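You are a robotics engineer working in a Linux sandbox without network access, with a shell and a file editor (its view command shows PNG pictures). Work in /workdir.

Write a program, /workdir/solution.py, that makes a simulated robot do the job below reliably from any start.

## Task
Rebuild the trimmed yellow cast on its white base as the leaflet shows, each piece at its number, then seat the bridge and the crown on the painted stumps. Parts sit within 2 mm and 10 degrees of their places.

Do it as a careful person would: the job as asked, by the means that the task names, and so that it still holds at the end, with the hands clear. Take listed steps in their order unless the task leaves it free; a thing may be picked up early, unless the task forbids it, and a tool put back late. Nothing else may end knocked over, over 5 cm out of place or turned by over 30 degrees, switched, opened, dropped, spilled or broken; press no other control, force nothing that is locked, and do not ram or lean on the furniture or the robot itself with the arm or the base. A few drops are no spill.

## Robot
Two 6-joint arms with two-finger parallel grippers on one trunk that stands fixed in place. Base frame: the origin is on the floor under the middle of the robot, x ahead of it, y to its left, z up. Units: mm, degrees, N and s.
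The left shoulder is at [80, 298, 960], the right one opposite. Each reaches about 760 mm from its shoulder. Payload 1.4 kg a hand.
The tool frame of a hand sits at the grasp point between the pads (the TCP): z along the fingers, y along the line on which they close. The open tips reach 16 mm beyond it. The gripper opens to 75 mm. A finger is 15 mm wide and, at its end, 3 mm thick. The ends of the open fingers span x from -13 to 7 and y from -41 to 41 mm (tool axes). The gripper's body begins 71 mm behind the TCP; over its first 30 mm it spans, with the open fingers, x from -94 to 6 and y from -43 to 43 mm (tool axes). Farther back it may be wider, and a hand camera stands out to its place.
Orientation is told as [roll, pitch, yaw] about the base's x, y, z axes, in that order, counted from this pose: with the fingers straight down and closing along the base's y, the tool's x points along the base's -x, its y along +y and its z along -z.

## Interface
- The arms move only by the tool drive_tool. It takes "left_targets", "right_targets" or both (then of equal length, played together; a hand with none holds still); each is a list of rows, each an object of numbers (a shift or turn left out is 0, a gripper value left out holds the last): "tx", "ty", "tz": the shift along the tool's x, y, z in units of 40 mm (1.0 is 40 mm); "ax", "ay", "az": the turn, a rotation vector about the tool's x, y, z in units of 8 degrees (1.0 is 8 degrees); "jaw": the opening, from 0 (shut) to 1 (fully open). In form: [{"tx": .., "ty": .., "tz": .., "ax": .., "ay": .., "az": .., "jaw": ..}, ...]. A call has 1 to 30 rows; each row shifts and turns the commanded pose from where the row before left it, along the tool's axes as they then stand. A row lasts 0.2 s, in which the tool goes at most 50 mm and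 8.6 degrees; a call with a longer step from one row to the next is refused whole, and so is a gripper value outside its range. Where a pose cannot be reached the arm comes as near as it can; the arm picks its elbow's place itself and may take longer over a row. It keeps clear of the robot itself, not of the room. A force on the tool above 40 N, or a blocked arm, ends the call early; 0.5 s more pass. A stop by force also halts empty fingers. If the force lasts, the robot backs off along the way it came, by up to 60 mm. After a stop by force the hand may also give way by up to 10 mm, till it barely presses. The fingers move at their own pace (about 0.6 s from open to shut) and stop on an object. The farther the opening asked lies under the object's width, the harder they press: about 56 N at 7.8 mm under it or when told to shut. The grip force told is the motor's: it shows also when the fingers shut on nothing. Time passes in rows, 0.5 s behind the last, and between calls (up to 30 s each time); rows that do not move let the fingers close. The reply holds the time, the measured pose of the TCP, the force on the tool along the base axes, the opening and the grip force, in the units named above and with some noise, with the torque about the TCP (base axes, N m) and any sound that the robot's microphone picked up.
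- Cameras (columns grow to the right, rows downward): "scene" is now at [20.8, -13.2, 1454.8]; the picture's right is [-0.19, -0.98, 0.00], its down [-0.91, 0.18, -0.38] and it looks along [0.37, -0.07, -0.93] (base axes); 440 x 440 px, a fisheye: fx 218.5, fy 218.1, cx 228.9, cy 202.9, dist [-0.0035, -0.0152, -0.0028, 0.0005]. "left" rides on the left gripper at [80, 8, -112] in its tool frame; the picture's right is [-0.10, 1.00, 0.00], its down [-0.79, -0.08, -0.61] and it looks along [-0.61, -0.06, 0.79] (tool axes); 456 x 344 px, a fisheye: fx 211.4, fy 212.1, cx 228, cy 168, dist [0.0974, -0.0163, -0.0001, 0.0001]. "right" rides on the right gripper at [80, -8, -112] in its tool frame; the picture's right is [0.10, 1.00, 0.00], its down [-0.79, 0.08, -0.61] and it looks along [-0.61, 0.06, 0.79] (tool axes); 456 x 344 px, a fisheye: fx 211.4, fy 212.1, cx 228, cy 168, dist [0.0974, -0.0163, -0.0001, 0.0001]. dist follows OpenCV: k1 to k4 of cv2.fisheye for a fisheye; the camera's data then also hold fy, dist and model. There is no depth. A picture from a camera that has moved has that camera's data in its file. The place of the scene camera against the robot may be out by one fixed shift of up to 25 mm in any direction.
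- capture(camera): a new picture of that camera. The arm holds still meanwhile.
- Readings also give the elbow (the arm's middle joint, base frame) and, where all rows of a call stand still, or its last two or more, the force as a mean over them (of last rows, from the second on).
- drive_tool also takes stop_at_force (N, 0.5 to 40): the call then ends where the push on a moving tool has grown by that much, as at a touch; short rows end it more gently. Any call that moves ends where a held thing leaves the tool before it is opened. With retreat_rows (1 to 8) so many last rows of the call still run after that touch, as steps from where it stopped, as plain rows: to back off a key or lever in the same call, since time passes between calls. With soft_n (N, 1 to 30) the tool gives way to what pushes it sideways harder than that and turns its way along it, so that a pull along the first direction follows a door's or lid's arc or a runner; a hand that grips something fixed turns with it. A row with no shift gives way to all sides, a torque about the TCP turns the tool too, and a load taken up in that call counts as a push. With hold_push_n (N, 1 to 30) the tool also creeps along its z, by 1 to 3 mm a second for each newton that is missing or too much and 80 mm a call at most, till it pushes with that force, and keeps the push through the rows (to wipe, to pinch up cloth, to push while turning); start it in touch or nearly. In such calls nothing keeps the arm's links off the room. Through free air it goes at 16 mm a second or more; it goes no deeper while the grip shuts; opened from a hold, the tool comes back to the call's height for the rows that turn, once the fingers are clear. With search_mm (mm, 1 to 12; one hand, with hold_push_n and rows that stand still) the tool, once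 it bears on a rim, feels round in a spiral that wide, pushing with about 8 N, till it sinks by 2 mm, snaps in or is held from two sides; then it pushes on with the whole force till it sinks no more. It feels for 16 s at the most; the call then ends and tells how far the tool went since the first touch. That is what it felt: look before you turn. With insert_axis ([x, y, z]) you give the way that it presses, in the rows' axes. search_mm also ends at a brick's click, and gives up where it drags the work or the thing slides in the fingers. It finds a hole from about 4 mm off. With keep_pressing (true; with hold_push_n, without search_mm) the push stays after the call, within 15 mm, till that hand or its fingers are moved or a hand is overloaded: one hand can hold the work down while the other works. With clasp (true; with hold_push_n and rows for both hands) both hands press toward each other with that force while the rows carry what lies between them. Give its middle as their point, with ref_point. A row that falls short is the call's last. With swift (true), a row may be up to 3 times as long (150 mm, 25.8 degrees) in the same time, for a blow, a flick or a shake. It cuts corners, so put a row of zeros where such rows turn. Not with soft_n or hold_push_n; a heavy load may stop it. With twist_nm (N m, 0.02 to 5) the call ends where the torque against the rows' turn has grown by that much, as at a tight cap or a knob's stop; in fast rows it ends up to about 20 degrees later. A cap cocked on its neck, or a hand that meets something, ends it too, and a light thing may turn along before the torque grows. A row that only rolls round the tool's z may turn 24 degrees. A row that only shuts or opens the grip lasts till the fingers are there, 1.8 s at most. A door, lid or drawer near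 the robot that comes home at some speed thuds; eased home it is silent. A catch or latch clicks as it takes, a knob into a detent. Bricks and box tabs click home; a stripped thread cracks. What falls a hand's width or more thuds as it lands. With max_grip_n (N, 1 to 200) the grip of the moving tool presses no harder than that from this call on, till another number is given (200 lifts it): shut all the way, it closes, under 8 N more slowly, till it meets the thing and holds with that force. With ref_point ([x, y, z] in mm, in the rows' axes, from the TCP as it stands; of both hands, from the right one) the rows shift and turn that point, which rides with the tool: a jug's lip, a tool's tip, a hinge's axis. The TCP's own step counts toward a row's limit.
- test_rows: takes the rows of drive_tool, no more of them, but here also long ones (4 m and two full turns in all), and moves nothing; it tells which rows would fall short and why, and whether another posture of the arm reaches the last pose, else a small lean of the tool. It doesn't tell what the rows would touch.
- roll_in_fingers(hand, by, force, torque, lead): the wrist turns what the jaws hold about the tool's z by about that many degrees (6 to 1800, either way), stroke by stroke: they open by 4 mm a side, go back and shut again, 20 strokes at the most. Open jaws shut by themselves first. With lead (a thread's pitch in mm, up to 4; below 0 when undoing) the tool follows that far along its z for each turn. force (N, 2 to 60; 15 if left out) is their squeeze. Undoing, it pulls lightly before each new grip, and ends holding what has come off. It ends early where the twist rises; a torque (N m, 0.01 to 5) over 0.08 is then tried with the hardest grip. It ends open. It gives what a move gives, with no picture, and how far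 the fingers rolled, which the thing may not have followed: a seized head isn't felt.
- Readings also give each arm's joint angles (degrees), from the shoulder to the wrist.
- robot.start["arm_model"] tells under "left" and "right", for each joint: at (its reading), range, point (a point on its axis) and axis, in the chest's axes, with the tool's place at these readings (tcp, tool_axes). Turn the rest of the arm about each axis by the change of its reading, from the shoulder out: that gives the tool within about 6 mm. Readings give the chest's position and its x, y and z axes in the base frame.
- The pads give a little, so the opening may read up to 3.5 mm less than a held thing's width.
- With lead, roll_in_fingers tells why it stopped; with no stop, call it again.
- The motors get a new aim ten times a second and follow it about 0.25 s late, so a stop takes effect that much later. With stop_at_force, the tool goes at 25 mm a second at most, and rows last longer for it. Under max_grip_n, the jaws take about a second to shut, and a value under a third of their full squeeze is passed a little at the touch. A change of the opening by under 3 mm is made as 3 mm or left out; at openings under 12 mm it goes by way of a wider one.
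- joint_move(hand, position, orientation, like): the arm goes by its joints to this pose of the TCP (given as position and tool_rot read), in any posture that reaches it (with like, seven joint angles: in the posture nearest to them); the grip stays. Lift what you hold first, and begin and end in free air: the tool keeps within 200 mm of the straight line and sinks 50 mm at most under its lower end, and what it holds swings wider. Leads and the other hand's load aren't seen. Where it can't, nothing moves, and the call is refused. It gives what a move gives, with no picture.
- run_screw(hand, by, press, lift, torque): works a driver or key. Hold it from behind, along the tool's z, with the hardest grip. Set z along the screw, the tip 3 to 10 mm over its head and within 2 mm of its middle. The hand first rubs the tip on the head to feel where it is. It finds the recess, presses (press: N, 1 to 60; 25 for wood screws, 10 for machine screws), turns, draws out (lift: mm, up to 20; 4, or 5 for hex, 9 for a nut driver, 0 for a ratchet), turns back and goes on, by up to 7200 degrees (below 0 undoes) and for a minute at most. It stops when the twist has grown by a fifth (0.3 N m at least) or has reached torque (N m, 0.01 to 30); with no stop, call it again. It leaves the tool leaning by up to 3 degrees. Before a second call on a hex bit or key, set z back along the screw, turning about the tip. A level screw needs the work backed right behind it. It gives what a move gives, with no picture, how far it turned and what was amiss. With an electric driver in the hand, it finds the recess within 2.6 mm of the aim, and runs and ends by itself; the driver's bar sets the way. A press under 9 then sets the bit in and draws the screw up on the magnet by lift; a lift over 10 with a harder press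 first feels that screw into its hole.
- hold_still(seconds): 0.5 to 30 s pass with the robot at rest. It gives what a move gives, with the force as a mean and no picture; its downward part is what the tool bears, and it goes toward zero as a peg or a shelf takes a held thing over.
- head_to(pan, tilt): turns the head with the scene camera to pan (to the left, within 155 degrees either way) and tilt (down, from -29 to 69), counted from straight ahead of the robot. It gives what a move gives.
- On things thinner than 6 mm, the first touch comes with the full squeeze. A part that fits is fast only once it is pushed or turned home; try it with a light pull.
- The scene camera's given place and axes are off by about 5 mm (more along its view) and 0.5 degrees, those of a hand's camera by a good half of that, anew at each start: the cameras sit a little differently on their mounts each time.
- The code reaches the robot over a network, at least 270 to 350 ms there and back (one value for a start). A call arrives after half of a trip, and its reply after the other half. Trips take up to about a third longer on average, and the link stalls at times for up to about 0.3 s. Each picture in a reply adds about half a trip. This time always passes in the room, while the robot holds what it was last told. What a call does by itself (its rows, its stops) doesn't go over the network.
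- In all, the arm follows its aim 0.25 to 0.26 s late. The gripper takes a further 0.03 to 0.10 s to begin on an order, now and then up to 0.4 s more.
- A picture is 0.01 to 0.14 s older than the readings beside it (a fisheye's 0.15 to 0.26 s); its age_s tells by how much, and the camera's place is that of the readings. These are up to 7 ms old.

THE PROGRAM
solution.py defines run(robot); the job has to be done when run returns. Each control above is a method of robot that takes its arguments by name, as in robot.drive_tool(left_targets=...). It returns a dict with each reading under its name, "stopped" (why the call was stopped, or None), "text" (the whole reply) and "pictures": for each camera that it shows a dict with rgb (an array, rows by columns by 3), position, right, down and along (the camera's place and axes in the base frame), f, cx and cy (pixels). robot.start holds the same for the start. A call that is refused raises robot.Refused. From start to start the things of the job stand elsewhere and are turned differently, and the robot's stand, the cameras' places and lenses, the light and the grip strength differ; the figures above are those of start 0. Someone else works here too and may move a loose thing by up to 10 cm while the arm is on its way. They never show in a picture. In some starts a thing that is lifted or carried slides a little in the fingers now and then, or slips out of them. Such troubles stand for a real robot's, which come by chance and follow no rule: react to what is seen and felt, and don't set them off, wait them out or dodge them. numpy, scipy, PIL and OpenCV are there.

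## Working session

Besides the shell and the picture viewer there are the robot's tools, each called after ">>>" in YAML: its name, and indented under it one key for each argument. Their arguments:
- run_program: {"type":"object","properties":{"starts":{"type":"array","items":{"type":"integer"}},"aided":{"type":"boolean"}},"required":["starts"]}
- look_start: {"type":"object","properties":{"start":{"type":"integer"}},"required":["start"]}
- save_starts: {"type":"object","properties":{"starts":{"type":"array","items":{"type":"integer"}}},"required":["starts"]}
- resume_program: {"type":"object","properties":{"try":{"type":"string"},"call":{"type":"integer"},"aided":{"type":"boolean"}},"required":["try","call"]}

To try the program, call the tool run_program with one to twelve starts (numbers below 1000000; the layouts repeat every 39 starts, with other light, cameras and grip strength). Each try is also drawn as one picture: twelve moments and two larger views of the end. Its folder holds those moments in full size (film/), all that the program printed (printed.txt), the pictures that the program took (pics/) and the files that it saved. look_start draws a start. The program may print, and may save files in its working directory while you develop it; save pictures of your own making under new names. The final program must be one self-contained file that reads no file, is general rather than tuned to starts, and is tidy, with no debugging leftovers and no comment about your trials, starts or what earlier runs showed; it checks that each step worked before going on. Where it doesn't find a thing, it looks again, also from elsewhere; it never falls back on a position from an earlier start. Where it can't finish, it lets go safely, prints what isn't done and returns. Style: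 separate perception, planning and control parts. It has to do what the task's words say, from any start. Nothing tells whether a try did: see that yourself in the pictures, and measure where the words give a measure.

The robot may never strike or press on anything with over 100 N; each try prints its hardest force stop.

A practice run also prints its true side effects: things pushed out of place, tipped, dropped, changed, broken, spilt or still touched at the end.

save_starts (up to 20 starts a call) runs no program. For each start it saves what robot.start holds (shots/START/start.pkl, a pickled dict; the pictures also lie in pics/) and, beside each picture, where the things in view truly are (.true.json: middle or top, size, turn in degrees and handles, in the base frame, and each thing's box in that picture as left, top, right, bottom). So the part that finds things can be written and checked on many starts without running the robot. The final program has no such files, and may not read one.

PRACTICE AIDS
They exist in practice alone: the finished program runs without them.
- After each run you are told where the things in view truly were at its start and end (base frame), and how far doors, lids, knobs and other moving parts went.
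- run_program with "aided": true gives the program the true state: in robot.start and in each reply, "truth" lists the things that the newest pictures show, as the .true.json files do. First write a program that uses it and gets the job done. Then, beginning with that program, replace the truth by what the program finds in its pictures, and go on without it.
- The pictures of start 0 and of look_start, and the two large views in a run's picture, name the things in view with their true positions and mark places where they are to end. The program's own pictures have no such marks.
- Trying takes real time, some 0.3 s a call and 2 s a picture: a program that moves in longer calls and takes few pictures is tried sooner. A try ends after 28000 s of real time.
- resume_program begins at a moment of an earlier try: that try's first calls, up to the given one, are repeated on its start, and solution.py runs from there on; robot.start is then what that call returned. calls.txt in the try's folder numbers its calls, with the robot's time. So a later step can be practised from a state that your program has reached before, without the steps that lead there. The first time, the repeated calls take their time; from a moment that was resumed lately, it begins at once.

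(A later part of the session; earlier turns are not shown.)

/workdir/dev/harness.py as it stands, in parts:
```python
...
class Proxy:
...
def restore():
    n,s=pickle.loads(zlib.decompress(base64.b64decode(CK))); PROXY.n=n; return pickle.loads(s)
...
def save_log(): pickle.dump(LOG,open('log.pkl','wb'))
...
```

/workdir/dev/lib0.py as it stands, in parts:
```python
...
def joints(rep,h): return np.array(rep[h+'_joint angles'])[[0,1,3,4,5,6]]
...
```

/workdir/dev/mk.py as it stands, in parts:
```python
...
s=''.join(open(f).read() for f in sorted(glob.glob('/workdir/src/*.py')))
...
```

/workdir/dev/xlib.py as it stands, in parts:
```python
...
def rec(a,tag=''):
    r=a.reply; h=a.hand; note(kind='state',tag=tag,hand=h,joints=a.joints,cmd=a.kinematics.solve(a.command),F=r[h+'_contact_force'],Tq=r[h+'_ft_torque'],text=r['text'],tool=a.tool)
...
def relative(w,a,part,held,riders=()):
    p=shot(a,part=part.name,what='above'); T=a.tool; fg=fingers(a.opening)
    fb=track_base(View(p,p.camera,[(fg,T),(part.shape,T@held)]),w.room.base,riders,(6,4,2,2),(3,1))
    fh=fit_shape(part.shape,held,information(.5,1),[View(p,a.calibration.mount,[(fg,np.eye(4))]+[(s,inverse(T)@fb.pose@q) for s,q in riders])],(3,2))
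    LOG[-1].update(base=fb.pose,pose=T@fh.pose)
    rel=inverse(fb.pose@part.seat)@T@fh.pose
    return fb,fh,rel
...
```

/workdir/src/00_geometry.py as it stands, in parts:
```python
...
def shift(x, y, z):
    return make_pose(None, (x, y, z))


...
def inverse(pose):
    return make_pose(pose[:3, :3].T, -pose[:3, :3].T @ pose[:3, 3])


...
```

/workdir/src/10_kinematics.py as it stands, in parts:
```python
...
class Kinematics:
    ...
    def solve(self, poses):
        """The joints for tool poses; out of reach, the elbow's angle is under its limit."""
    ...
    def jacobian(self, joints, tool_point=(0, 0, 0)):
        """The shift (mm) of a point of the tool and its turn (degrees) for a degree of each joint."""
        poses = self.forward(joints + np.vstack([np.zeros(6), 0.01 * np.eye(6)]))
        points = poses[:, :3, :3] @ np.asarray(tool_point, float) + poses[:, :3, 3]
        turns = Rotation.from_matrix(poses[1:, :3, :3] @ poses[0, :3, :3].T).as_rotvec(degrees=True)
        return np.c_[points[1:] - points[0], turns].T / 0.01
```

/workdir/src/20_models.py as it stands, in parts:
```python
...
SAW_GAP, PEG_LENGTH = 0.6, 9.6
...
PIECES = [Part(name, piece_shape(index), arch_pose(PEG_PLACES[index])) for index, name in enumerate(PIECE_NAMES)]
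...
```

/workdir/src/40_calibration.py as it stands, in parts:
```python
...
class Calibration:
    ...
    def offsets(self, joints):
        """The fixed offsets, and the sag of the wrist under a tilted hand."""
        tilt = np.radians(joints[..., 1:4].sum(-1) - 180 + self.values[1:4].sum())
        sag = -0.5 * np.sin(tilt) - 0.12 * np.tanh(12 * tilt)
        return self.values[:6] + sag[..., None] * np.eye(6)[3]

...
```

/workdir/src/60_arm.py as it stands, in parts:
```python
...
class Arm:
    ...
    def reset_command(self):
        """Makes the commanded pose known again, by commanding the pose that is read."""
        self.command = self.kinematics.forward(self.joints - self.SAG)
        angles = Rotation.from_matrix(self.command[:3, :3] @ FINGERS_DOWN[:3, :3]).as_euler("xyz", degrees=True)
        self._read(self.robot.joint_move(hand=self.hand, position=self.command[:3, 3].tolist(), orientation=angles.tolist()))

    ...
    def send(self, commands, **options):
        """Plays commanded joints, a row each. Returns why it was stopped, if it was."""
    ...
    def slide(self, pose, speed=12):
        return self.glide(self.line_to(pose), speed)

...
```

```bash
cd /workdir && cat src/40_calibration.py src/50_room.py src/55_routes.py
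```

```text
# ======================================================================================
# Perception: what the arms' readings miss, learnt from their views of the base.
# ======================================================================================

class Calibration:
    """An arm's true tool and camera: offsets of its joints, of its camera's mount and of its height."""

    SPREAD = np.array([2, 0.6, 0.6, 3.5, 1.2, 3.5, 3, 3, 3, 0.35, 0.35, 0.35, 2])

    def __init__(self, hand):
        self.kinematics = Kinematics(hand)
        self.nominal_mount = camera_mount(hand)
        self.white = np.ones(3)
        self.fingers = None
        self.take(np.zeros(len(self.SPREAD)))

    def take(self, values):
        self.values = values
        self.mount = nudged(self.nominal_mount, np.r_[values[6:9], np.radians(values[9:12])])
        self.lift = shift(0, 0, values[12])

    def offsets(self, joints):
        """The fixed offsets, and the sag of the wrist under a tilted hand."""
        tilt = np.radians(joints[..., 1:4].sum(-1) - 180 + self.values[1:4].sum())
        sag = -0.5 * np.sin(tilt) - 0.12 * np.tanh(12 * tilt)
        return self.values[:6] + sag[..., None] * np.eye(6)[3]

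    def tool(self, joints):
        return self.lift @ self.kinematics.forward(joints + self.offsets(joints))

    def camera(self, joints):
        return self.tool(joints) @ self.mount

    def joints_for(self, poses):
        joints = self.kinematics.solve(inverse(self.lift) @ poses)
        return joints - self.offsets(joints - self.values[:6])


class Sighting:
    """A thing as one arm's camera saw it, in that camera's frame."""

    def __init__(self, calibration, view, fit, doubt=(0.35, 0.12)):
        self.calibration, self.joints = calibration, view.picture.joints
        self.pose = inverse(view.camera) @ fit.pose
        axes = np.kron(np.eye(2), view.camera[:3, :3].T)
        covariance = axes @ np.linalg.inv(fit.information) @ axes.T + np.linalg.inv(information(*doubt))
        self.weight = np.linalg.cholesky(np.linalg.inv(covariance)).T

    def miss(self, camera, pose):
        return self.weight @ change_between(inverse(camera) @ pose, self.pose)


def sight_fingers(calibration, pictures):
    """Tells the calibration where its camera sees the open fingers. Returns whether it does."""
    views = [View(picture, calibration.nominal_mount) for picture in pictures]
    fit = fit_shape(fingers(pictures[0].opening), np.eye(4), information(3.5, 0.4), views, (12, 8, 6, 4, 3, 2))
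    if fit.support > 0.6:
        calibration.fingers = Sighting(calibration, views[0], fit, (0.1, 1.0))
    return fit.support > 0.6


def calibrate(sightings):
    """Fits the calibrations to sightings of the resting base. Returns its pose and each one's misfit."""
    calibrations = list({id(s.calibration): s.calibration for s in sightings}.values())
    first = sightings[0].calibration.camera(sightings[0].joints) @ sightings[0].pose
    trust = np.ones(len(sightings))

    def base_pose(x):
        return shift(x[0], x[1], BENCH + BASE_HEIGHT) @ turn("z", x[2])

    def misses(x):
        for calibration, values in zip(calibrations, x[3:].reshape(len(calibrations), -1)):
            calibration.take(values)
        base = base_pose(x)
        return np.array([s.miss(s.calibration.camera(s.joints), base) for s in sightings])

    def residuals(x):
        return np.concatenate([(misses(x) * trust[:, None]).ravel()] + [c.values / c.SPREAD for c in calibrations]
                              + [c.fingers.miss(c.mount, np.eye(4)) for c in calibrations if c.fingers])

    x = np.concatenate([[*first[:2, 3], heading(first)]] + [c.values for c in calibrations])
    for _ in range(4):
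        x = least_squares(residuals, x, method="lm", xtol=1e-5).x
        misfit = np.linalg.norm(misses(x), axis=1)
        trust = 1 / np.sqrt(1 + (misfit / max(4, 1.5 * np.median(misfit))) ** 4)
    return base_pose(x), misfit


# ======================================================================================
# Planning: what stands in the way.
# ======================================================================================

def box_surface(low, high, spacing):
    """Points all over the faces of a box."""
    axes = [np.linspace(a, b, max(2, int(np.ceil((b - a) / spacing)) + 1)) for a, b in zip(low, high)]
    points = np.array(list(itertools.product(*axes)))
    return points[(np.isclose(points, low) | np.isclose(points, high)).any(1)]


HAND_BODY = np.vstack([box_surface((-94, -45, -125), (6, 45, -71), 17), box_surface((-84, -40, -200), (-4, 40, -140), 40),
                       box_surface((62, -24, -132), (100, 24, -94), 16), box_surface((20, -12, -150), (50, 12, -125), 30)])


def finger_points(opening):
    """Points on the fingers, close together near the tips."""
    z = np.array([16, 13, 10, 6, 1, -5, -12, -21, -32, -45, -58.0])
    cuts = np.array(FINGER_CUTS)[::-1]
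    back, inner, outer = (np.interp(z, cuts[:, 0], cuts[:, k]) for k in (1, 2, 3))
    x = np.linspace(back, FINGER_FRONT + 0.5, 6)
    return np.vstack([np.stack(np.broadcast_arrays(x, side * (opening / 2 + y), z), -1).reshape(-1, 3)
                      for side in (-1, 1) for y in (inner, outer)])


class Room:
    """The bench, the leaflet with the wall behind it, the base, the parts and the other clutter."""

    CELL, CORNER, CELLS = 3.0, np.array([100.0, -540.0]), (270, 360)
    CLUTTER = 58.0

    def __init__(self):
        self.leaflet, self.leaflet_doubt = None, 40.0
        self.base = None
        self.parts = {}
        self.heights = self.wide_heights = np.full(self.CELLS, self.CLUTTER)

    def cells(self, points):
        index = np.clip(np.round((points[..., :2] - self.CORNER) / self.CELL).astype(int), 0, np.array(self.CELLS) - 1)
        return index[..., 0], index[..., 1]

    def from_leaflet(self, points):
        x, y, z = np.moveaxis(apply(inverse(self.leaflet), points), -1, 0)
        slope = np.radians(LEAFLET_LEAN)
        face = (z - 7.5) * np.sin(slope) - y * np.cos(slope)
        board = np.maximum.reduce([np.abs(x) - LEAFLET_WIDTH / 2, face, -y - 3, z - 7.5 - LEAFLET_LENGTH * np.cos(slope)])
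        return np.minimum(board, LEAFLET_DEPTH - 20 - y) - self.leaflet_doubt

    def from_base(self, points):
        x, y, z = np.moveaxis(apply(inverse(self.base), points), -1, 0)
        return np.maximum(np.hypot(x, y) - 52, z)

    def distances(self, points, ignore=(), wide=False):
        """About how far each point is from everything but the ignored parts."""
        heights = self.wide_heights if wide else self.heights
        distance = np.minimum.reduce([points[..., 2] - BENCH - heights[self.cells(points)],
                                      self.from_leaflet(points), self.from_base(points)])
        for name, (shape, pose) in self.parts.items():
            near = ((points - pose[:3, 3]) ** 2).sum(-1) < 50 ** 2
            if name not in ignore and near.any():
                local = apply(inverse(pose), points[near])
                inside = [(local @ planes[:, :3].T + planes[:, 3]).max(1) for planes in shape.planes]
                distance[near] = np.minimum(distance[near], np.min(inside, 0))
        return distance

    def clearance(self, poses, opening, ignore=(), load=None):
        """For tool poses: the room left to the hand's body, and to its fingers and their load."""
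        fingers = finger_points(opening) if load is None else np.vstack([finger_points(opening), load])
        return [self.distances(points @ np.swapaxes(poses[..., :3, :3], -1, -2) + poses[..., None, :3, 3], ignore, wide).min(-1)
                for points, wide in ((HAND_BODY, True), (fingers, False))]


# ======================================================================================
# Planning: routes, and places to look from.
# ======================================================================================

def upright_tool(yaw, pitch, roll=0.0):
    """A stack of tool poses at the origin, turned from fingers-down by angles in degrees."""
    yaw, pitch, roll = np.radians(np.broadcast_arrays(yaw, pitch, roll))
    poses = np.tile(np.eye(4), yaw.shape + (1, 1))
    poses[..., :3, :3] = rotations(2, yaw) @ rotations(1, pitch) @ rotations(0, roll) @ FINGERS_DOWN[:3, :3]
    return poses


def viewpoints(calibration, room, target, distances, aims, opening, slack=20.0):
    """The reachable, clear tool poses that show the target at those distances and aims.

    An aim is the angle from the tool's z toward the fingers, as seen from the camera.
    Returns their joints, and the cameras' places.
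    """
    outward = np.degrees(np.arctan2(*(target - calibration.kinematics.root)[1::-1]))
    yaw, pitch, roll, distance, aim = (a.ravel() for a in np.meshgrid(
        outward + np.arange(-110, 111, 20), np.arange(-66, 13, 11), (-22, 0, 22), distances, np.radians(aims)))
    poses = upright_tool(yaw, pitch, roll)
    in_tool = calibration.mount[:3, 3] + distance[:, None] * np.c_[-np.sin(aim), 0 * aim, np.cos(aim)]
    poses[:, :3, 3] = target - np.einsum("nij,nj->ni", poses[:, :3, :3], in_tool)
    joints = calibration.joints_for(poses)
    keep = calibration.kinematics.margin(joints) > 5
    poses, joints = poses[keep], joints[keep]
    keep = np.minimum(*room.clearance(poses, opening)) > slack
    return joints[keep], (poses[keep] @ calibration.mount)[:, :3, 3]


def route(calibration, room, start, goal, opening, load=None):
    """Waypoints of joints from start to goal that keep clear of the room, or None."""
    ends = calibration.tool(np.array([start, goal]))
    needed = min(15.0, np.min(room.clearance(ends, opening, load=load)) - 1.0)

    def raised(pose, rise, back):
        away = -room.leaflet[:3, 1] * back + [0, 0, rise]
        for drawn_in in (0, 25, 50, 90):
            joints = calibration.joints_for(shift(*(away - drawn_in * unit((pose[:3, 3] - calibration.kinematics.root) * [1, 1, 0]))) @ pose)
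            if calibration.kinematics.margin(joints) > 0:
                break
        return joints

    def stretch(a, b, straight):
        joints = np.linspace(a, b, int(np.abs(b - a).max() / 2.5) + 2)
        if straight:
            poses = calibration.tool(joints)
            poses[:, :3, 3] = np.linspace(poses[0, :3, 3], poses[-1, :3, 3], len(poses))
            joints = calibration.joints_for(poses)
        return joints[1:]

    lifts = [(0, 0), (40, 0), (80, 20), (130, 60), (60, 80), (190, 120)]
    for first, last in sorted(itertools.product(lifts, lifts), key=lambda pair: np.sum(pair)):
        up, over = raised(ends[0], *first), raised(ends[1], *last)
        for straight in (False, True):
            path = np.vstack([stretch(start, up, False), stretch(up, over, straight), stretch(over, goal, False)])
            if calibration.kinematics.margin(path).min() < min(0, calibration.kinematics.margin(start) - 0.1):
                continue
            poses = calibration.tool(path)
            from_ends = np.linalg.norm(poses[:, None, :3, 3] - ends[:, :3, 3], axis=2).min(1)
            if (np.minimum(*room.clearance(poses, opening, load=load)) > np.minimum(needed + 0.15 * from_ends, 20)).all():
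                return path
    return None
```

```bash
cd /workdir && cat src/60_arm.py src/70_job.py dev/harness.py dev/mk.py dev/xlib.py dev/exp_e.py
```

```text
# ======================================================================================
# Control: one arm.
# ======================================================================================

class Arm:
    """Moves an arm along paths of joint readings, making up for the friction in its joints."""

    LAG = np.array([0.30, 0.72, 0.62, 0.55, 0.42, 0.40])
    SAG = np.array([0.0, 0.12, 0.08, -0.03, 0.0, 0.0])
    PLAY = np.array([-0.20, -0.05, -0.01, -0.03, -0.08, -0.05])
    LEAST_STEP = np.array([0.18, 0.35, 0.40, 0.40, 0.32, 0.22])
    SCATTER = np.array([0.11, 0.17, 0.22, 0.17, 0.14, 0.12])

    def __init__(self, robot, hand):
        self.robot, self.hand = robot, hand
        self.calibration = Calibration(hand)
        self.kinematics = self.calibration.kinematics
        self.jaw = 1.0
        self._read(robot.start)
        self.command = self.kinematics.forward(self.joints)

    def _read(self, reply):
        axes = Rotation.from_euler("xyz", reply[self.hand + "_tool_rot"], degrees=True).as_matrix()
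        self.joints = self.kinematics.solve(make_pose(axes @ FINGERS_DOWN[:3, :3], reply[self.hand + "_position"]))
        self.opening = reply[self.hand + "_width"]
        self.reply = reply

    def _with_play(self, joints):
        return joints + self.PLAY * np.tanh((self.kinematics.solve(self.command) - joints) / 0.2)

    @property
    def tool(self):
        return self.calibration.tool(self._with_play(self.joints))

    def reset_command(self):
        """Makes the commanded pose known again, by commanding the pose that is read."""
        self.command = self.kinematics.forward(self.joints - self.SAG)
        angles = Rotation.from_matrix(self.command[:3, :3] @ FINGERS_DOWN[:3, :3]).as_euler("xyz", degrees=True)
        self._read(self.robot.joint_move(hand=self.hand, position=self.command[:3, 3].tolist(), orientation=angles.tolist()))

    def look(self):
        picture = Picture(self.robot.capture(camera=self.hand)["pictures"][self.hand], self.calibration.white)
        self.joints = self.kinematics.solve(picture.camera @ inverse(self.calibration.nominal_mount))
        picture.joints, picture.opening = self._with_play(self.joints), self.opening
        picture.camera = self.calibration.camera(picture.joints)
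        return picture

    def send(self, commands, **options):
        """Plays commanded joints, a row each. Returns why it was stopped, if it was."""
        poses = self.kinematics.forward(np.asarray(commands))
        for first in range(0, len(poses), 30):
            rows = []
            for pose in poses[first:first + 30]:
                twist = to_twist(inverse(self.command) @ pose)
                steps = np.r_[twist[:3] / 40, np.degrees(twist[3:]) / 8].tolist()
                rows.append(dict(zip(("tx", "ty", "tz", "ax", "ay", "az"), steps), jaw=self.jaw))
                self.command = pose
            self._read(self.robot.drive_tool(**{self.hand + "_targets": rows}, **options))
            if self.reply["stopped"]:
                self.command = self.kinematics.forward(self.joints)
                return self.reply["stopped"]
        return None

    def follow(self, path, rest=1, **options):
        """Leads each joint by its lag along the path, and leaves it unloaded at the end."""
        path = np.vstack([self.joints, path])
        steps = np.diff(path, axis=0)
        share = np.abs(steps).max(1, keepdims=True) / (np.abs(steps).max(1).sum() + 1e-9)
        lead = self.LAG * np.tanh((steps / (share + 1e-9) / 0.2) ** 3)
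        commands = list(path[1:] + lead - self.SAG)
        return self.send(commands + commands[-1:] + [path[-1] - self.SAG] * rest, **options)

    def paced(self, waypoints, speed):
        """Rows along straight stretches of joints, starting and ending gently; speed is in mm a row."""
        corners = np.vstack([self.joints, waypoints])
        fine = np.vstack([np.linspace(a, b, 12, endpoint=False) for a, b in zip(corners, corners[1:])] + [corners[-1:]])
        poses = self.kinematics.forward(fine)
        moves = np.linalg.norm(np.diff(poses[:, :3, 3], axis=0), axis=1)
        turns = Rotation.from_matrix(poses[1:, :3, :3] @ poses[:-1, :3, :3].transpose(0, 2, 1)).magnitude()
        way = np.r_[0, np.cumsum(np.maximum(moves / speed, np.degrees(turns) / min(6.0, speed / 3)) + 1e-9)]
        count = int(np.ceil(way[-1])) + 2
        pace = np.minimum(1, np.minimum(np.arange(1, count + 1), np.arange(count, 0, -1)) / 3)
        marks = np.cumsum(pace) / pace.sum() * way[-1]
        return np.array([np.interp(marks, way, column) for column in fine.T]).T

    def line_to(self, pose):
        return self.calibration.joints_for(np.array([between(self.tool, pose, f) for f in np.linspace(0, 1, 7)[1:]]))

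    def glide(self, waypoints, speed=38, rest=1):
        return self.follow(self.paced(np.atleast_2d(waypoints), speed), rest)

    def slide(self, pose, speed=12):
        return self.glide(self.line_to(pose), speed)

    def set_fingers(self, opening, **options):
        self.jaw = float(np.clip(opening / FULL_OPENING, 0, 1))
        return self.send([self.kinematics.solve(self.command)] * 2, **options)

    def nudge(self, change, point, weights):
        """One small step toward a shift (mm) and turn (degrees) of a point of the tool.

        A joint either sticks or slips by some tenths of a degree, so only those move that help.
        """
        jacobian = weights @ self.kinematics.jacobian(self.joints + self.calibration.offsets(self.joints), point)
        wanted, best = weights @ change, (np.inf,)
        for moving in itertools.product((False, True), repeat=6):
            moving = np.array(moving)
            step = np.zeros(6)
            step[moving] = np.linalg.solve(jacobian[:, moving].T @ jacobian[:, moving] + 0.05 * np.eye(moving.sum()),
                                           jacobian[:, moving].T @ wanted)
            step = np.sign(step) * np.maximum(np.abs(step), self.LEAST_STEP)
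            cost = ((wanted - jacobian @ step) ** 2).sum() + 0.4 * ((jacobian * self.SCATTER * moving) ** 2).sum()
            if cost < best[0] and moving.any():
                best = (cost, step)
        goal = self.joints + best[1] - self.SAG
        return self.send([goal + np.sign(best[1]) * self.LAG] * 2 + [goal])


# ======================================================================================
# The job.
# ======================================================================================

class Trouble(Exception):
    """A step that did not work."""


class Workplace:
    """The two arms and what is known of the bench."""

    PARKED = {"left": shift(215, 320, 1010) @ FINGERS_DOWN, "right": shift(215, -340, 1010) @ FINGERS_DOWN}

    def __init__(self, robot):
        self.robot = robot
        self.arms = [Arm(robot, hand) for hand in ("left", "right")]
        self.room = Room()
        self.active = None

    def travel(self, arm, goal, load=None):
        if self.active not in (None, arm):
            self.park(self.active)
        self.active = arm
        waypoints = route(arm.calibration, self.room, arm.joints, goal, arm.jaw * FULL_OPENING, load)
        if waypoints is None:
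            raise Trouble("no clear way for the %s arm" % arm.hand)
        if arm.glide(waypoints, rest=2):
            raise Trouble("the %s arm was stopped" % arm.hand)

    def park(self, arm):
        self.travel(arm, arm.kinematics.solve(self.PARKED[arm.hand]))
        self.active = None

    def overview(self):
        """Parks the arms, and finds the base and the leaflet roughly with the head's camera."""
        for arm in self.arms:
            arm.reset_command()
            arm.glide(arm.line_to(self.PARKED[arm.hand]))
        for pan, tilt in ((0, 58), (20, 50), (-20, 66)):
            self.robot.head_to(pan=pan, tilt=tilt)
            picture = Picture(self.robot.capture(camera="scene")["pictures"]["scene"])
            centre = find_white_disc(picture, (500, 0), (300, 400))
            if centre is not None:
                self.room.base = shift(*centre[:2], BENCH + BASE_HEIGHT)
                self.room.leaflet = find_leaflet([picture], centre, 300, (-90, 90))
            if self.room.leaflet is not None:
                return picture
        raise Trouble("the base or the leaflet is not to be seen")

    def calibration_posture(self, arm, tried, seen):
        """A posture that shows the base: a plain one first, then the one that is most unlike the others."""
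        target, near = self.room.base[:3, 3], seen > 1
        for distances in ((115, 150), (150, 190), (190, 240))[0 if near else 1:]:
            joints, cameras = viewpoints(arm.calibration, self.room, target, distances, (10, 16),
                                         arm.jaw * FULL_OPENING, 15 if near else 35)
            steep = unit(cameras - target)[:, 2]
            joints, steep = joints[steep > 0.6], steep[steep > 0.6]
            if len(joints) > 20:
                break
        if not len(joints):
            raise Trouble("the %s arm cannot look at the base" % arm.hand)
        weights = [2, 1, 1, 1.5, 1.5, 1]
        unlike = np.min([np.linalg.norm((joints - other) * weights, axis=1) for other in tried or [0]], 0)
        plain = 100 * steep - np.abs(joints[:, 4:] - [90, 0]).sum(1)
        return joints[np.argmax(unlike if near else np.minimum(unlike, 40) * 3 + plain)]

    def take_base(self, pose):
        """The leaflet was found by way of the base, so it follows a better reckoning of the base."""
        self.room.leaflet = shift(*(pose - self.room.base)[:3, 3]) @ self.room.leaflet
        self.room.base = pose

    def calibrate(self):
        """Shows each arm the base, and its own fingers, until their places are known."""
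        sightings, pictures = [], []
        for arm in self.arms:
            tried, own = [], []
            for _ in range(14):
                seen = sum(s.calibration is arm.calibration for s in sightings)
                arm.jaw = 0.0 if seen > 1 and arm.calibration.fingers else 1.0
                tried.append(self.calibration_posture(arm, tried, seen))
                self.travel(arm, tried[-1])
                own.append(arm.look())
                if arm.jaw:
                    sight_fingers(arm.calibration, own)
                view = View(own[-1], own[-1].camera, [(fingers(arm.opening), arm.tool)])
                fit = find_base(view, self.room.base[:3, 3], 25 if seen else 60)
                if fit is None:
                    continue
                sightings.append(Sighting(arm.calibration, view, fit))
                base, misfit = calibrate(sightings)
                self.take_base(base)
                if sum(s.calibration is arm.calibration for s, m in zip(sightings, misfit) if m < 9) >= 7:
                    break
            else:
                raise Trouble("the %s camera does not see the base well" % arm.hand)
            pictures += [(arm, picture) for picture in own]
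            for owner, picture in pictures:
                picture.camera = owner.calibration.camera(picture.joints)
            leaflet = find_leaflet([p for _, p in pictures], self.room.leaflet[:3, 3], 60, heading(self.room.leaflet) + np.array([-8, 8]))
            if leaflet is not None:
                self.room.leaflet, self.room.leaflet_doubt = leaflet, 5.0 if arm is self.arms[-1] else 15.0
        self.misfit, self.pictures = misfit, pictures


import pickle, sys, types, base64, zlib, time, traceback
np.set_printoptions(suppress=True, precision=2, linewidth=200)
PROXY=None; LOG=[]
def get_proxy(): return PROXY
class Proxy:
    def __init__(self, robot):
        global PROXY
        self.r=robot; self.n=0; self.start=robot.start; self.Refused=robot.Refused; PROXY=self; self.last=robot.start
        m=types.ModuleType(__name__); m.__dict__.update(globals()); sys.modules[__name__]=m
    def __reduce__(self): return (get_proxy,())
    def __getattr__(self,name):
        if name.startswith('__'): raise AttributeError(name)
        def call(**k):
            self.n+=1; self.last=getattr(self.r,name)(**k); return self.last
        return call
def checkpoint(name,*state):
    pickle.dump((PROXY.n,pickle.dumps(state)),open('ck_%s.pkl'%name,'wb')); print('CK',name,PROXY.n)
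def restore():
    n,s=pickle.loads(zlib.decompress(base64.b64decode(CK))); PROXY.n=n; return pickle.loads(s)
def note(**k): LOG.append(dict(k,call=PROXY.n))
def save_log(): pickle.dump(LOG,open('log.pkl','wb'))
def snap(arm,**k):
    p=arm.look(); note(kind='pic',hand=arm.hand,camera=p.camera,joints=p.joints,tool=arm.tool,opening=arm.opening,**k); return p
import sys,glob,base64,zlib,ast,pickle
s=''.join(open(f).read() for f in sorted(glob.glob('/workdir/src/*.py')))
if len(sys.argv)>1: s+=open('/workdir/dev/harness.py').read()
ck=None
for a in sys.argv[1:]:
    if a.endswith('.pkl'):
        b=open(a,'rb').read(); ck=base64.b64encode(zlib.compress(b)).decode(); print('resume at call',pickle.loads(b)[0])
    else: s+='\n'+open(a).read()
if len(sys.argv)>1: s+='\nCK=%r\n'%ck
ast.parse(s); open('/workdir/solution.py','w').write(s); print(s.count('\n'),'lines')
def truth_pose(w,th,part):
    b=th['white cast base']; W=w.room.base@inverse(shift(*b['centre'][:2],794)@turn('z',b['yaw'])); t=th[part.name]; c=part.shape.corners
    return W@shift(*t['centre'])@turn('z',t['yaw'])@shift(*-(c.min(0)+c.max(0))/2)
def grip_pose(gx,gz,tilt,flip):
    G=turn('z',flip)@turn('y',-tilt)@FINGERS_DOWN
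    tips=apply(G,[(-5.5,0,16),(6.5,0,16)]); low=tips[tips[:,2].argmin()] if abs(tilt)>5 else tips.mean(0)
    return shift(gx-tips.mean(0)[0]*.5-low[0]*.5,0,gz-low[2])@G
def fmt(c): return c*[1,1,1,57.3,57.3,57.3]
def rec(a,tag=''):
    r=a.reply; h=a.hand; note(kind='state',tag=tag,hand=h,joints=a.joints,cmd=a.kinematics.solve(a.command),F=r[h+'_contact_force'],Tq=r[h+'_ft_torque'],text=r['text'],tool=a.tool)
def shot(a,**k):
    j=a.joints.copy(); p=a.look(); note(kind='pic',hand=a.hand,camera=p.camera,joints=p.joints,tool=a.tool,opening=a.opening,rgb=np.uint8(p.rgb),dj=a.joints-j,**k); return p
def tru(name):
    t=[t for t in PROXY.last.get('truth',[]) if t['name']==name]
    return (t[0]['centre'],t[0]['yaw'],t[0]['tilt']) if t else None
def locate(w,a,part,guess,n=2):
    tgt=apply(guess,[0,0,8]); J,C=viewpoints(a.calibration,w.room,tgt,(110,),(8,14),a.jaw*75,12); d=unit(C-tgt); views=[]; used=[]
    for k in range(n):
        cost=np.abs(d[:,2]-.7)*3+np.abs(J[:,4]-90)/100+sum(3*np.maximum(d@u-.5,0) for u in used); i=cost.argmin(); used.append(d[i])
        w.travel(a,J[i]); p=shot(a,part=part.name,what='locate'); views.append(View(p,p.camera,[],information(1.0,.3)))
        f=fit_shape(part.shape,guess,information(5,(.3,.3,4)),views,(10,7,5,3,2) if k==0 else (6,4,3,2)); guess=f.pose; LOG[-1]['pose']=f.poses[-1]
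    print('located',round(f.support,2),f.pose[:3,3],round(heading(f.pose),1)); return f.pose
def pick(w,a,part,P,G,force=25,opening=26):
    a.jaw=opening/75; pre=shift(0,0,30)@P@G; w.travel(a,a.calibration.joints_for(pre))
    for h in (30,12,0):
        a.slide(shift(0,0,h)@P@G,8)
        for it in range(4):
            p=shot(a,part=part.name,what='approach'); T=a.tool; v=View(p,p.camera,[(fingers(a.opening),T)])
            sight=unit(P[:3,3]-p.camera[:3,3]); pr=information(2.5,(.4,.4,2)); pr[:3,:3]+=np.outer([0,0,1],[0,0,1])*4
            f=fit_shape(part.shape,P,pr,[v],(6,4,3,2)); P=f.pose; LOG[-1]['pose']=P
            e=change_between(T@shift(0,0,12),shift(0,0,h)@P@G@shift(0,0,12)); print(' h',h,round(f.support,2),fmt(e))
            if h>0 or np.abs(e[:3]).max()<1.0: break
            a.nudge(fmt(e),(0,0,12),np.diag([1,1,1,.5,.5,.5]))
    held=inverse(T)@P
    a.set_fingers(0,max_grip_n=force); a.set_fingers(0); print('grip',a.opening,a.reply[a.hand+'_grip_force'])
    p=shot(a,part=part.name,what='closed'); held[1,3]=(inverse(G))[1,3]
    a.slide(shift(0,0,30)@a.tool,6); rec(a,'lifted')
    p=shot(a,part=part.name,what='held')
    f=fit_shape(part.shape,held,information((1,.3,1),(1,2,1)),[View(p,a.calibration.mount,[(fingers(a.opening),np.eye(4))])],(4,3,2)); LOG[-1]['pose']=a.tool@f.pose
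    print('held',round(f.support,2),fmt(change_between(inverse(G),f.pose)),a.opening,tru(part.name)); return f.pose
def relative(w,a,part,held,riders=()):
    p=shot(a,part=part.name,what='above'); T=a.tool; fg=fingers(a.opening)
    fb=track_base(View(p,p.camera,[(fg,T),(part.shape,T@held)]),w.room.base,riders,(6,4,2,2),(3,1))
    fh=fit_shape(part.shape,held,information(.5,1),[View(p,a.calibration.mount,[(fg,np.eye(4))]+[(s,inverse(T)@fb.pose@q) for s,q in riders])],(3,2))
    LOG[-1].update(base=fb.pose,pose=T@fh.pose)
    rel=inverse(fb.pose@part.seat)@T@fh.pose
    return fb,fh,rel
def options(w,part,P):
    out=[]
    for a in w.arms:
        for flip in(0,180):
            for tilt in range(-20,51,10):
                G=grip_pose(0,4,tilt,flip); S=w.room.base@part.seat
                m=a.kinematics.margin(a.calibration.joints_for(np.array([P@G,shift(0,0,30)@P@G,S@G,shift(0,0,35)@S@G]))).min()
                if m>3: out.append((a.hand,flip,tilt,round(m)))
    return out
K=np.array([80,80,80,10,10,10.])
def load(a,F,pt):
    J=a.kinematics.jacobian(a.joints+a.calibration.offsets(a.joints),pt)[:3]*57.296/1000
    return np.degrees(J.T@np.array(F,float)/K)
def best_step(a,d,pt):
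    J=a.kinematics.jacobian(a.joints+a.calibration.offsets(a.joints),pt); best=(np.inf,)
    for mv in itertools.product((False,True),repeat=4):
        mv=np.r_[False,mv,False]; s=np.zeros(6)
        if not mv[1]: continue
        Jm=J[:3,mv]; s[mv]=np.linalg.solve(Jm.T@Jm+.05*np.eye(mv.sum()),Jm.T@d)
        r=(d-J[:3]@s)*[1,1,3]; small=np.maximum(a.LEAST_STEP-np.abs(s),0)*mv*[1,0,1,1,1,1]
        cost=r@r+((J[:2]*a.SCATTER*mv*[1,0,1,1,1,1])**2).sum()*.5+((J[:2]*small)**2).sum()
        if cost<best[0]: best=(cost,s)
    return best[1],J
def run(robot):
    robot=Proxy(robot); rng=np.random.default_rng(0)
    try:
        w,th,ai,held=restore(); a=w.arms[ai]; part=PIECES[0]; TIP=shift(0,0,-PEG_LENGTH); pt=(held@TIP)[:3,3]; a.PLAY=np.zeros(6)
        def state():
            fb,fh,rel=relative(w,a,part,held); w.room.base=fb.pose; return (rel@TIP)[:3,3]
        def goto(x,y,z): a.slide(w.room.base@part.seat@shift(x,y,z+PEG_LENGTH)@inverse(held),6)
        for trial in range(10):
            goto(*rng.uniform(-2,2,2),4); e=state(); line='%s'%e.round(1)
            for it in range(7):
                R=(w.room.base@part.seat)[:3,:3]; s,J=best_step(a,-R@e,pt); q=a.joints+s-a.SAG; up=np.zeros(6); up[1]=1/J[2,1]
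                lead=np.sign(s)*a.LAG; lead[1]=0; upl=np.sign(up)*a.LAG
                rows=[]
                if e[2]<1.5: rows+=[a.joints-a.SAG+up*1.5+upl]*2; hi=q+up*1.5+upl
                else: hi=q.copy(); hi[1]=a.joints[1]
                rows+=[hi+lead]*2+[hi]+[q-upl-up*1.5]*2+[q-upl+load(a,(0,0,-f),pt) for f in (1.5,3,3,3)]
                j0=a.joints; a.send(rows); rec(a,'peck'); LOG[-1].update(want=s,got=a.joints-j0); e=state(); line+=' %s'%e.round(1)
                if e[2]<-2: break
            print(line)
            if e[2]<-2 and trial in(3,4):
                for F in [(0,0,-5),(0,0,-10),(0,0,-18),(2,0,-12),(-2,0,-12),(0,2,-12),(0,-2,-12),(0,0,-8)]:
                    q=a.joints-a.SAG; a.send([q+load(a,F,pt)]*6); rec(a,'push'); LOG[-1]['mean']=a.reply.get(a.hand+'_mean force'); print('   ',F,LOG[-1]['mean'],a.reply[a.hand+'_ft_torque'],a.joints-q)
            a.send([a.joints-a.SAG]*2); a.slide(shift(0,0,8-e[2])@a.tool,3); state()
    finally: save_log()
```

```bash
cd /workdir && cat dev/env.py && cat > dev/exp_e.py <<'EOF'
K=np.array([80,80,80,10,10,10.])
def load(a,F,pt):
    J=a.kinematics.jacobian(a.joints+a.calibration.offsets(a.joints),pt)[:3]*57.296/1000
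    return np.degrees(J.T@np.array(F,float)/K)
def best_step(a,d,pt):
    J=a.kinematics.jacobian(a.joints+a.calibration.offsets(a.joints),pt); best=(np.inf,)
    for mv in itertools.product((False,True),repeat=4):
        mv=np.r_[False,mv,False]; s=np.zeros(6)
        if not mv[1]: continue
        Jm=J[:3,mv]; s[mv]=np.linalg.solve(Jm.T@Jm+.05*np.eye(mv.sum()),Jm.T@d)
        r=(d-J[:3]@s)*[1,1,3]; small=np.maximum(a.LEAST_STEP-np.abs(s),0)*mv*[1,0,1,1,1,1]
        cost=r@r+((J[:2]*a.SCATTER*mv*[1,0,1,1,1,1])**2).sum()*.5+((J[:2]*small)**2).sum()
        if cost<best[0]: best=(cost,s)
    return best[1],J
def run(robot):
    robot=Proxy(robot); rng=np.random.default_rng(0)
    try:
        w,th,ai,held=restore(); a=w.arms[ai]; part=PIECES[0]; TIP=shift(0,0,-PEG_LENGTH); pt=(held@TIP)[:3,3]; a.PLAY=np.zeros(6)
        print('cmd-q',a.kinematics.solve(a.command)-a.joints, a.joints)
        a.reset_command(); print('cmd-q',a.kinematics.solve(a.command)-a.joints)
        def state():
            fb,fh,rel=relative(w,a,part,held); w.room.base=fb.pose; return (rel@TIP)[:3,3]
        def goto(x,y,z): a.slide(w.room.base@part.seat@shift(x,y,z+PEG_LENGTH)@inverse(held),6)
        for trial in range(10):
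            goto(*rng.uniform(-2,2,2),4); e=state(); line='%s'%e.round(1)
            for it in range(7):
                R=(w.room.base@part.seat)[:3,:3]; s,J=best_step(a,-R@e,pt); q=a.joints+s-a.SAG; up=np.zeros(6); up[1]=1/J[2,1]
                lead=np.sign(s)*a.LAG; lead[1]=0; upl=np.sign(up)*a.LAG
                rows=[]
                if e[2]<1.5: rows+=[a.joints-a.SAG+up*1.5+upl]*2; hi=q+up*1.5+upl
                else: hi=q.copy(); hi[1]=a.joints[1]
                rows+=[hi+lead]*2+[hi]+[q-upl-up*1.5]*2+[q-upl+load(a,(0,0,-f),pt) for f in (1.5,3,3,3)]
                j0=a.joints; a.send(rows); rec(a,'peck'); LOG[-1].update(want=s,got=a.joints-j0); e=state(); line+=' %s'%e.round(1)
                if e[2]<-2: break
            print(line)
            a.send([a.joints-a.SAG]*2); a.slide(shift(0,0,8-e[2])@a.tool,3); state()
        print('cmd-q',a.kinematics.solve(a.command)-a.joints)
    finally: save_log()
EOF
python dev/mk.py dev/xlib.py dev/exp_e.py runs/014_start5/ck_above.pkl
```

```text
import glob,pickle,json,sys,time
for _f in sorted(glob.glob('/workdir/src/*.py')): exec(compile(open(_f).read(),_f,'exec'))
np.set_printoptions(suppress=True,precision=2,linewidth=200)
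def loadpic(f,white=(1,1,1)):
    d=json.load(open(f[:-4]+'.json')); d['rgb']=cv2.imread(f)[...,::-1]
    return Picture(d,white)
def things(s):
    th={}
    for c in ['scene','left','right']:
        for t in json.load(open(f'/workdir/shots/{s}/pics/000_{c}.true.json'))['things']: th[t['name']]=t
    return th
def draw(view,bodies,size=360,half=None,rot=True,text='',ticks=True,centre=None):
    pic=view.picture
    uv=pic.pixels(apply(inverse(view.camera)@bodies[0][1],bodies[0][0].corners))
    c=(uv.min(0)+uv.max(0))/2 if centre is None else np.array(centre,float); half=half or max(14,np.ptp(uv,axis=0).max()*0.62); k=size/2/half; sg=-1 if rot else 1
    g=(np.arange(size)-size/2+.5)/k*sg
    im=pic.sample(np.stack(np.meshgrid(g+c[0],g+c[1]),-1),interpolation=cv2.INTER_CUBIC)
    im=np.clip(im*235/max(1,np.percentile(im,99.5)),0,255).astype(np.uint8)[...,::-1].copy()
    to=lambda p:tuple(np.int32(((p-c)*k*sg+size/2-.5)*16))
    for sh,T in bodies:
        e=Edges(view,sh,T,2)
        if not len(e.index): continue
        gap,sure,tot=e.misses(T,0.8)
        for p,n,gp,t,f in zip(e.pixels,e.normal,gap,tot,e.faint):
            col=(255,0,255) if t<0.2 else (255,200,0) if f else (0,0,255)
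            cv2.circle(im,to(p),14,col,-1,cv2.LINE_AA,4)
            if t>0.2 and ticks: cv2.line(im,to(p),to(p+n*gp*3),(0,255,0),1,cv2.LINE_AA,4)
    cv2.putText(im,text,(3,13),0,.42,(0,255,255),1,cv2.LINE_AA)
    return im
def sheet(ims,cols,out='/workdir/dev/a.png'):
    ims=list(ims)
    while len(ims)%cols: ims.append(np.zeros_like(ims[0]))
    cv2.imwrite(out,np.vstack([np.hstack(ims[i:i+cols]) for i in range(0,len(ims),cols)]))
sys.modules['<run_path>']=sys.modules['__main__']
def get_proxy(): return None
def loadck(f): return pickle.loads(pickle.load(open(f,'rb'))[1])
def loadlog(d):
    L=pickle.load(open(d+'/log.pkl','rb'))
    for e in L:
        if e.get('kind')=='pic':
            fs=sorted(glob.glob(d+'/pics/*_%s.png'%e['hand'])); e['dir']=d
    return L
def logpic(e):
    d=json.load(open('/workdir/shots/0/pics/000_left.json')); d['rgb']=e['rgb']; p=Picture(d); p.camera=e['camera']; p.joints=e['joints']; p.opening=e['opening']; return p
def whole(p,scale=1):
    return cv2.resize(np.uint8(np.clip(p.rgb,0,255))[::-1,::-1,::-1],None,fx=scale,fy=scale,interpolation=cv2.INTER_AREA)
resume at call 65
1283 lines
```

>>> resume_program:
  try: "014_start5"
  call: 65

```text
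start 5: the program ran to its end; ended at 294 s after 91 calls; force stops 0; side effects: dc piece1 is still touched; picture: runs/017_start5/film.png
truly, at the start (base frame, mm): white cast base middle [467.0, 113.0, 767.0], turned -132.0 degrees; red die middle [252.0, 52.0, 754.0], turned -119.0 degrees; gap piece middle [420.0, 264.0, 751.0], turned 113.0 degrees; blue die middle [467.0, 228.0, 754.0], turned 32.0 degrees; short front piece middle [358.0, 145.0, 760.0], turned -45.0 degrees; long front piece middle [535.0, -156.0, 755.0], turned 154.0 degrees; green die middle [378.0, 60.0, 754.0], turned 174.0 degrees; molar piece middle [447.0, 14.0, 745.0], turned 144.0 degrees; porcelain bridge middle [410.0, 200.0, 766.0], turned -45.0 degrees; wooden die rack middle [357.0, 145.0, 753.0], turned -45.0 degrees; cast leaflet middle [707.0, 167.0, 873.0], turned -44.0 degrees
truly, at the end (base frame, mm): white cast base middle [467.0, 113.0, 767.0], turned -132.0 degrees; red die middle [492.0, 124.0, 814.0], turned 145.0 degrees; gap piece middle [420.0, 264.0, 751.0], turned 113.0 degrees; blue die middle [467.0, 228.0, 754.0], turned 32.0 degrees; short front piece middle [364.0, 148.0, 760.0], turned -44.0 degrees; long front piece middle [535.0, -156.0, 755.0], turned 154.0 degrees; green die middle [378.0, 60.0, 754.0], turned 174.0 degrees; molar piece middle [447.0, 14.0, 745.0], turned 144.0 degrees; porcelain bridge middle [416.0, 203.0, 766.0], turned -44.0 degrees; wooden die rack middle [364.0, 148.0, 753.0], turned -44.0 degrees; wooden die rack middle [527.0, -25.0, 753.0], turned -45.0 degrees; blue polishing lens middle [650.0, -6.0, 764.0], turned -45.0 degrees; cast leaflet middle [707.0, 167.0, 873.0], turned -44.0 degrees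; black sanding drum middle [669.0, -25.0, 767.0], turned -45.0 degrees; blue drying rack middle [688.0, -45.0, 749.0], turned -45.0 degrees; bur stand middle [603.0, -130.0, 751.0], turned -45.0 degrees
cmd-q [ 0.18 -0.05  0.13 -0.34 -0.19 -0.36] [ 22.83  49.18  65.6   53.62  87.7  -13.34]
cmd-q [ 0.03 -0.05 -0.32  0.19 -0.01  0.07]
[ 1.  -1.7  5.2] [-0.5 -0.9 -2.9]
[-1.9 -1.1  5.6] [-0.3 -0.9 -4.1]
[1.9 2.2 1.2] [-0.8 -0.2 -3.5]
[-1.2  1.4  7.7] [ 1.2 -0.4 -0. ] [ 0.1  0.9 -1.3] [-0.6  0.7 -3.1]
[-1.2  2.6  5. ] [1.2 0.9 0.1] [-0.4 -0.1 -5.7]
[0.3 0.  5.6] [ 0.8 -0.1 -0.3] [1.6 0.6 0.1] [ 0.9  0.1 -0.4] [ 1.2  0.4 -0.1] [ 1.   0.5 -0.1] [-0.4 -0.2 -5.8]
[3.3 0.7 1.7] [ 1.7  0.  -0.3] [-0.9 -0.6 -2.9]
[0.8 0.5 4. ] [-0.3  0.4 -1.7] [-0.7 -0.1 -5.3]
[2.7 1.3 1.6] [-0.8  0.2 -2.7]
[-1.3  0.6  7.1] [-0.5  0.8 -3.1]
cmd-q [-0.08 -0.29 -0.11 -0.17 -0.03 -0.12]
```

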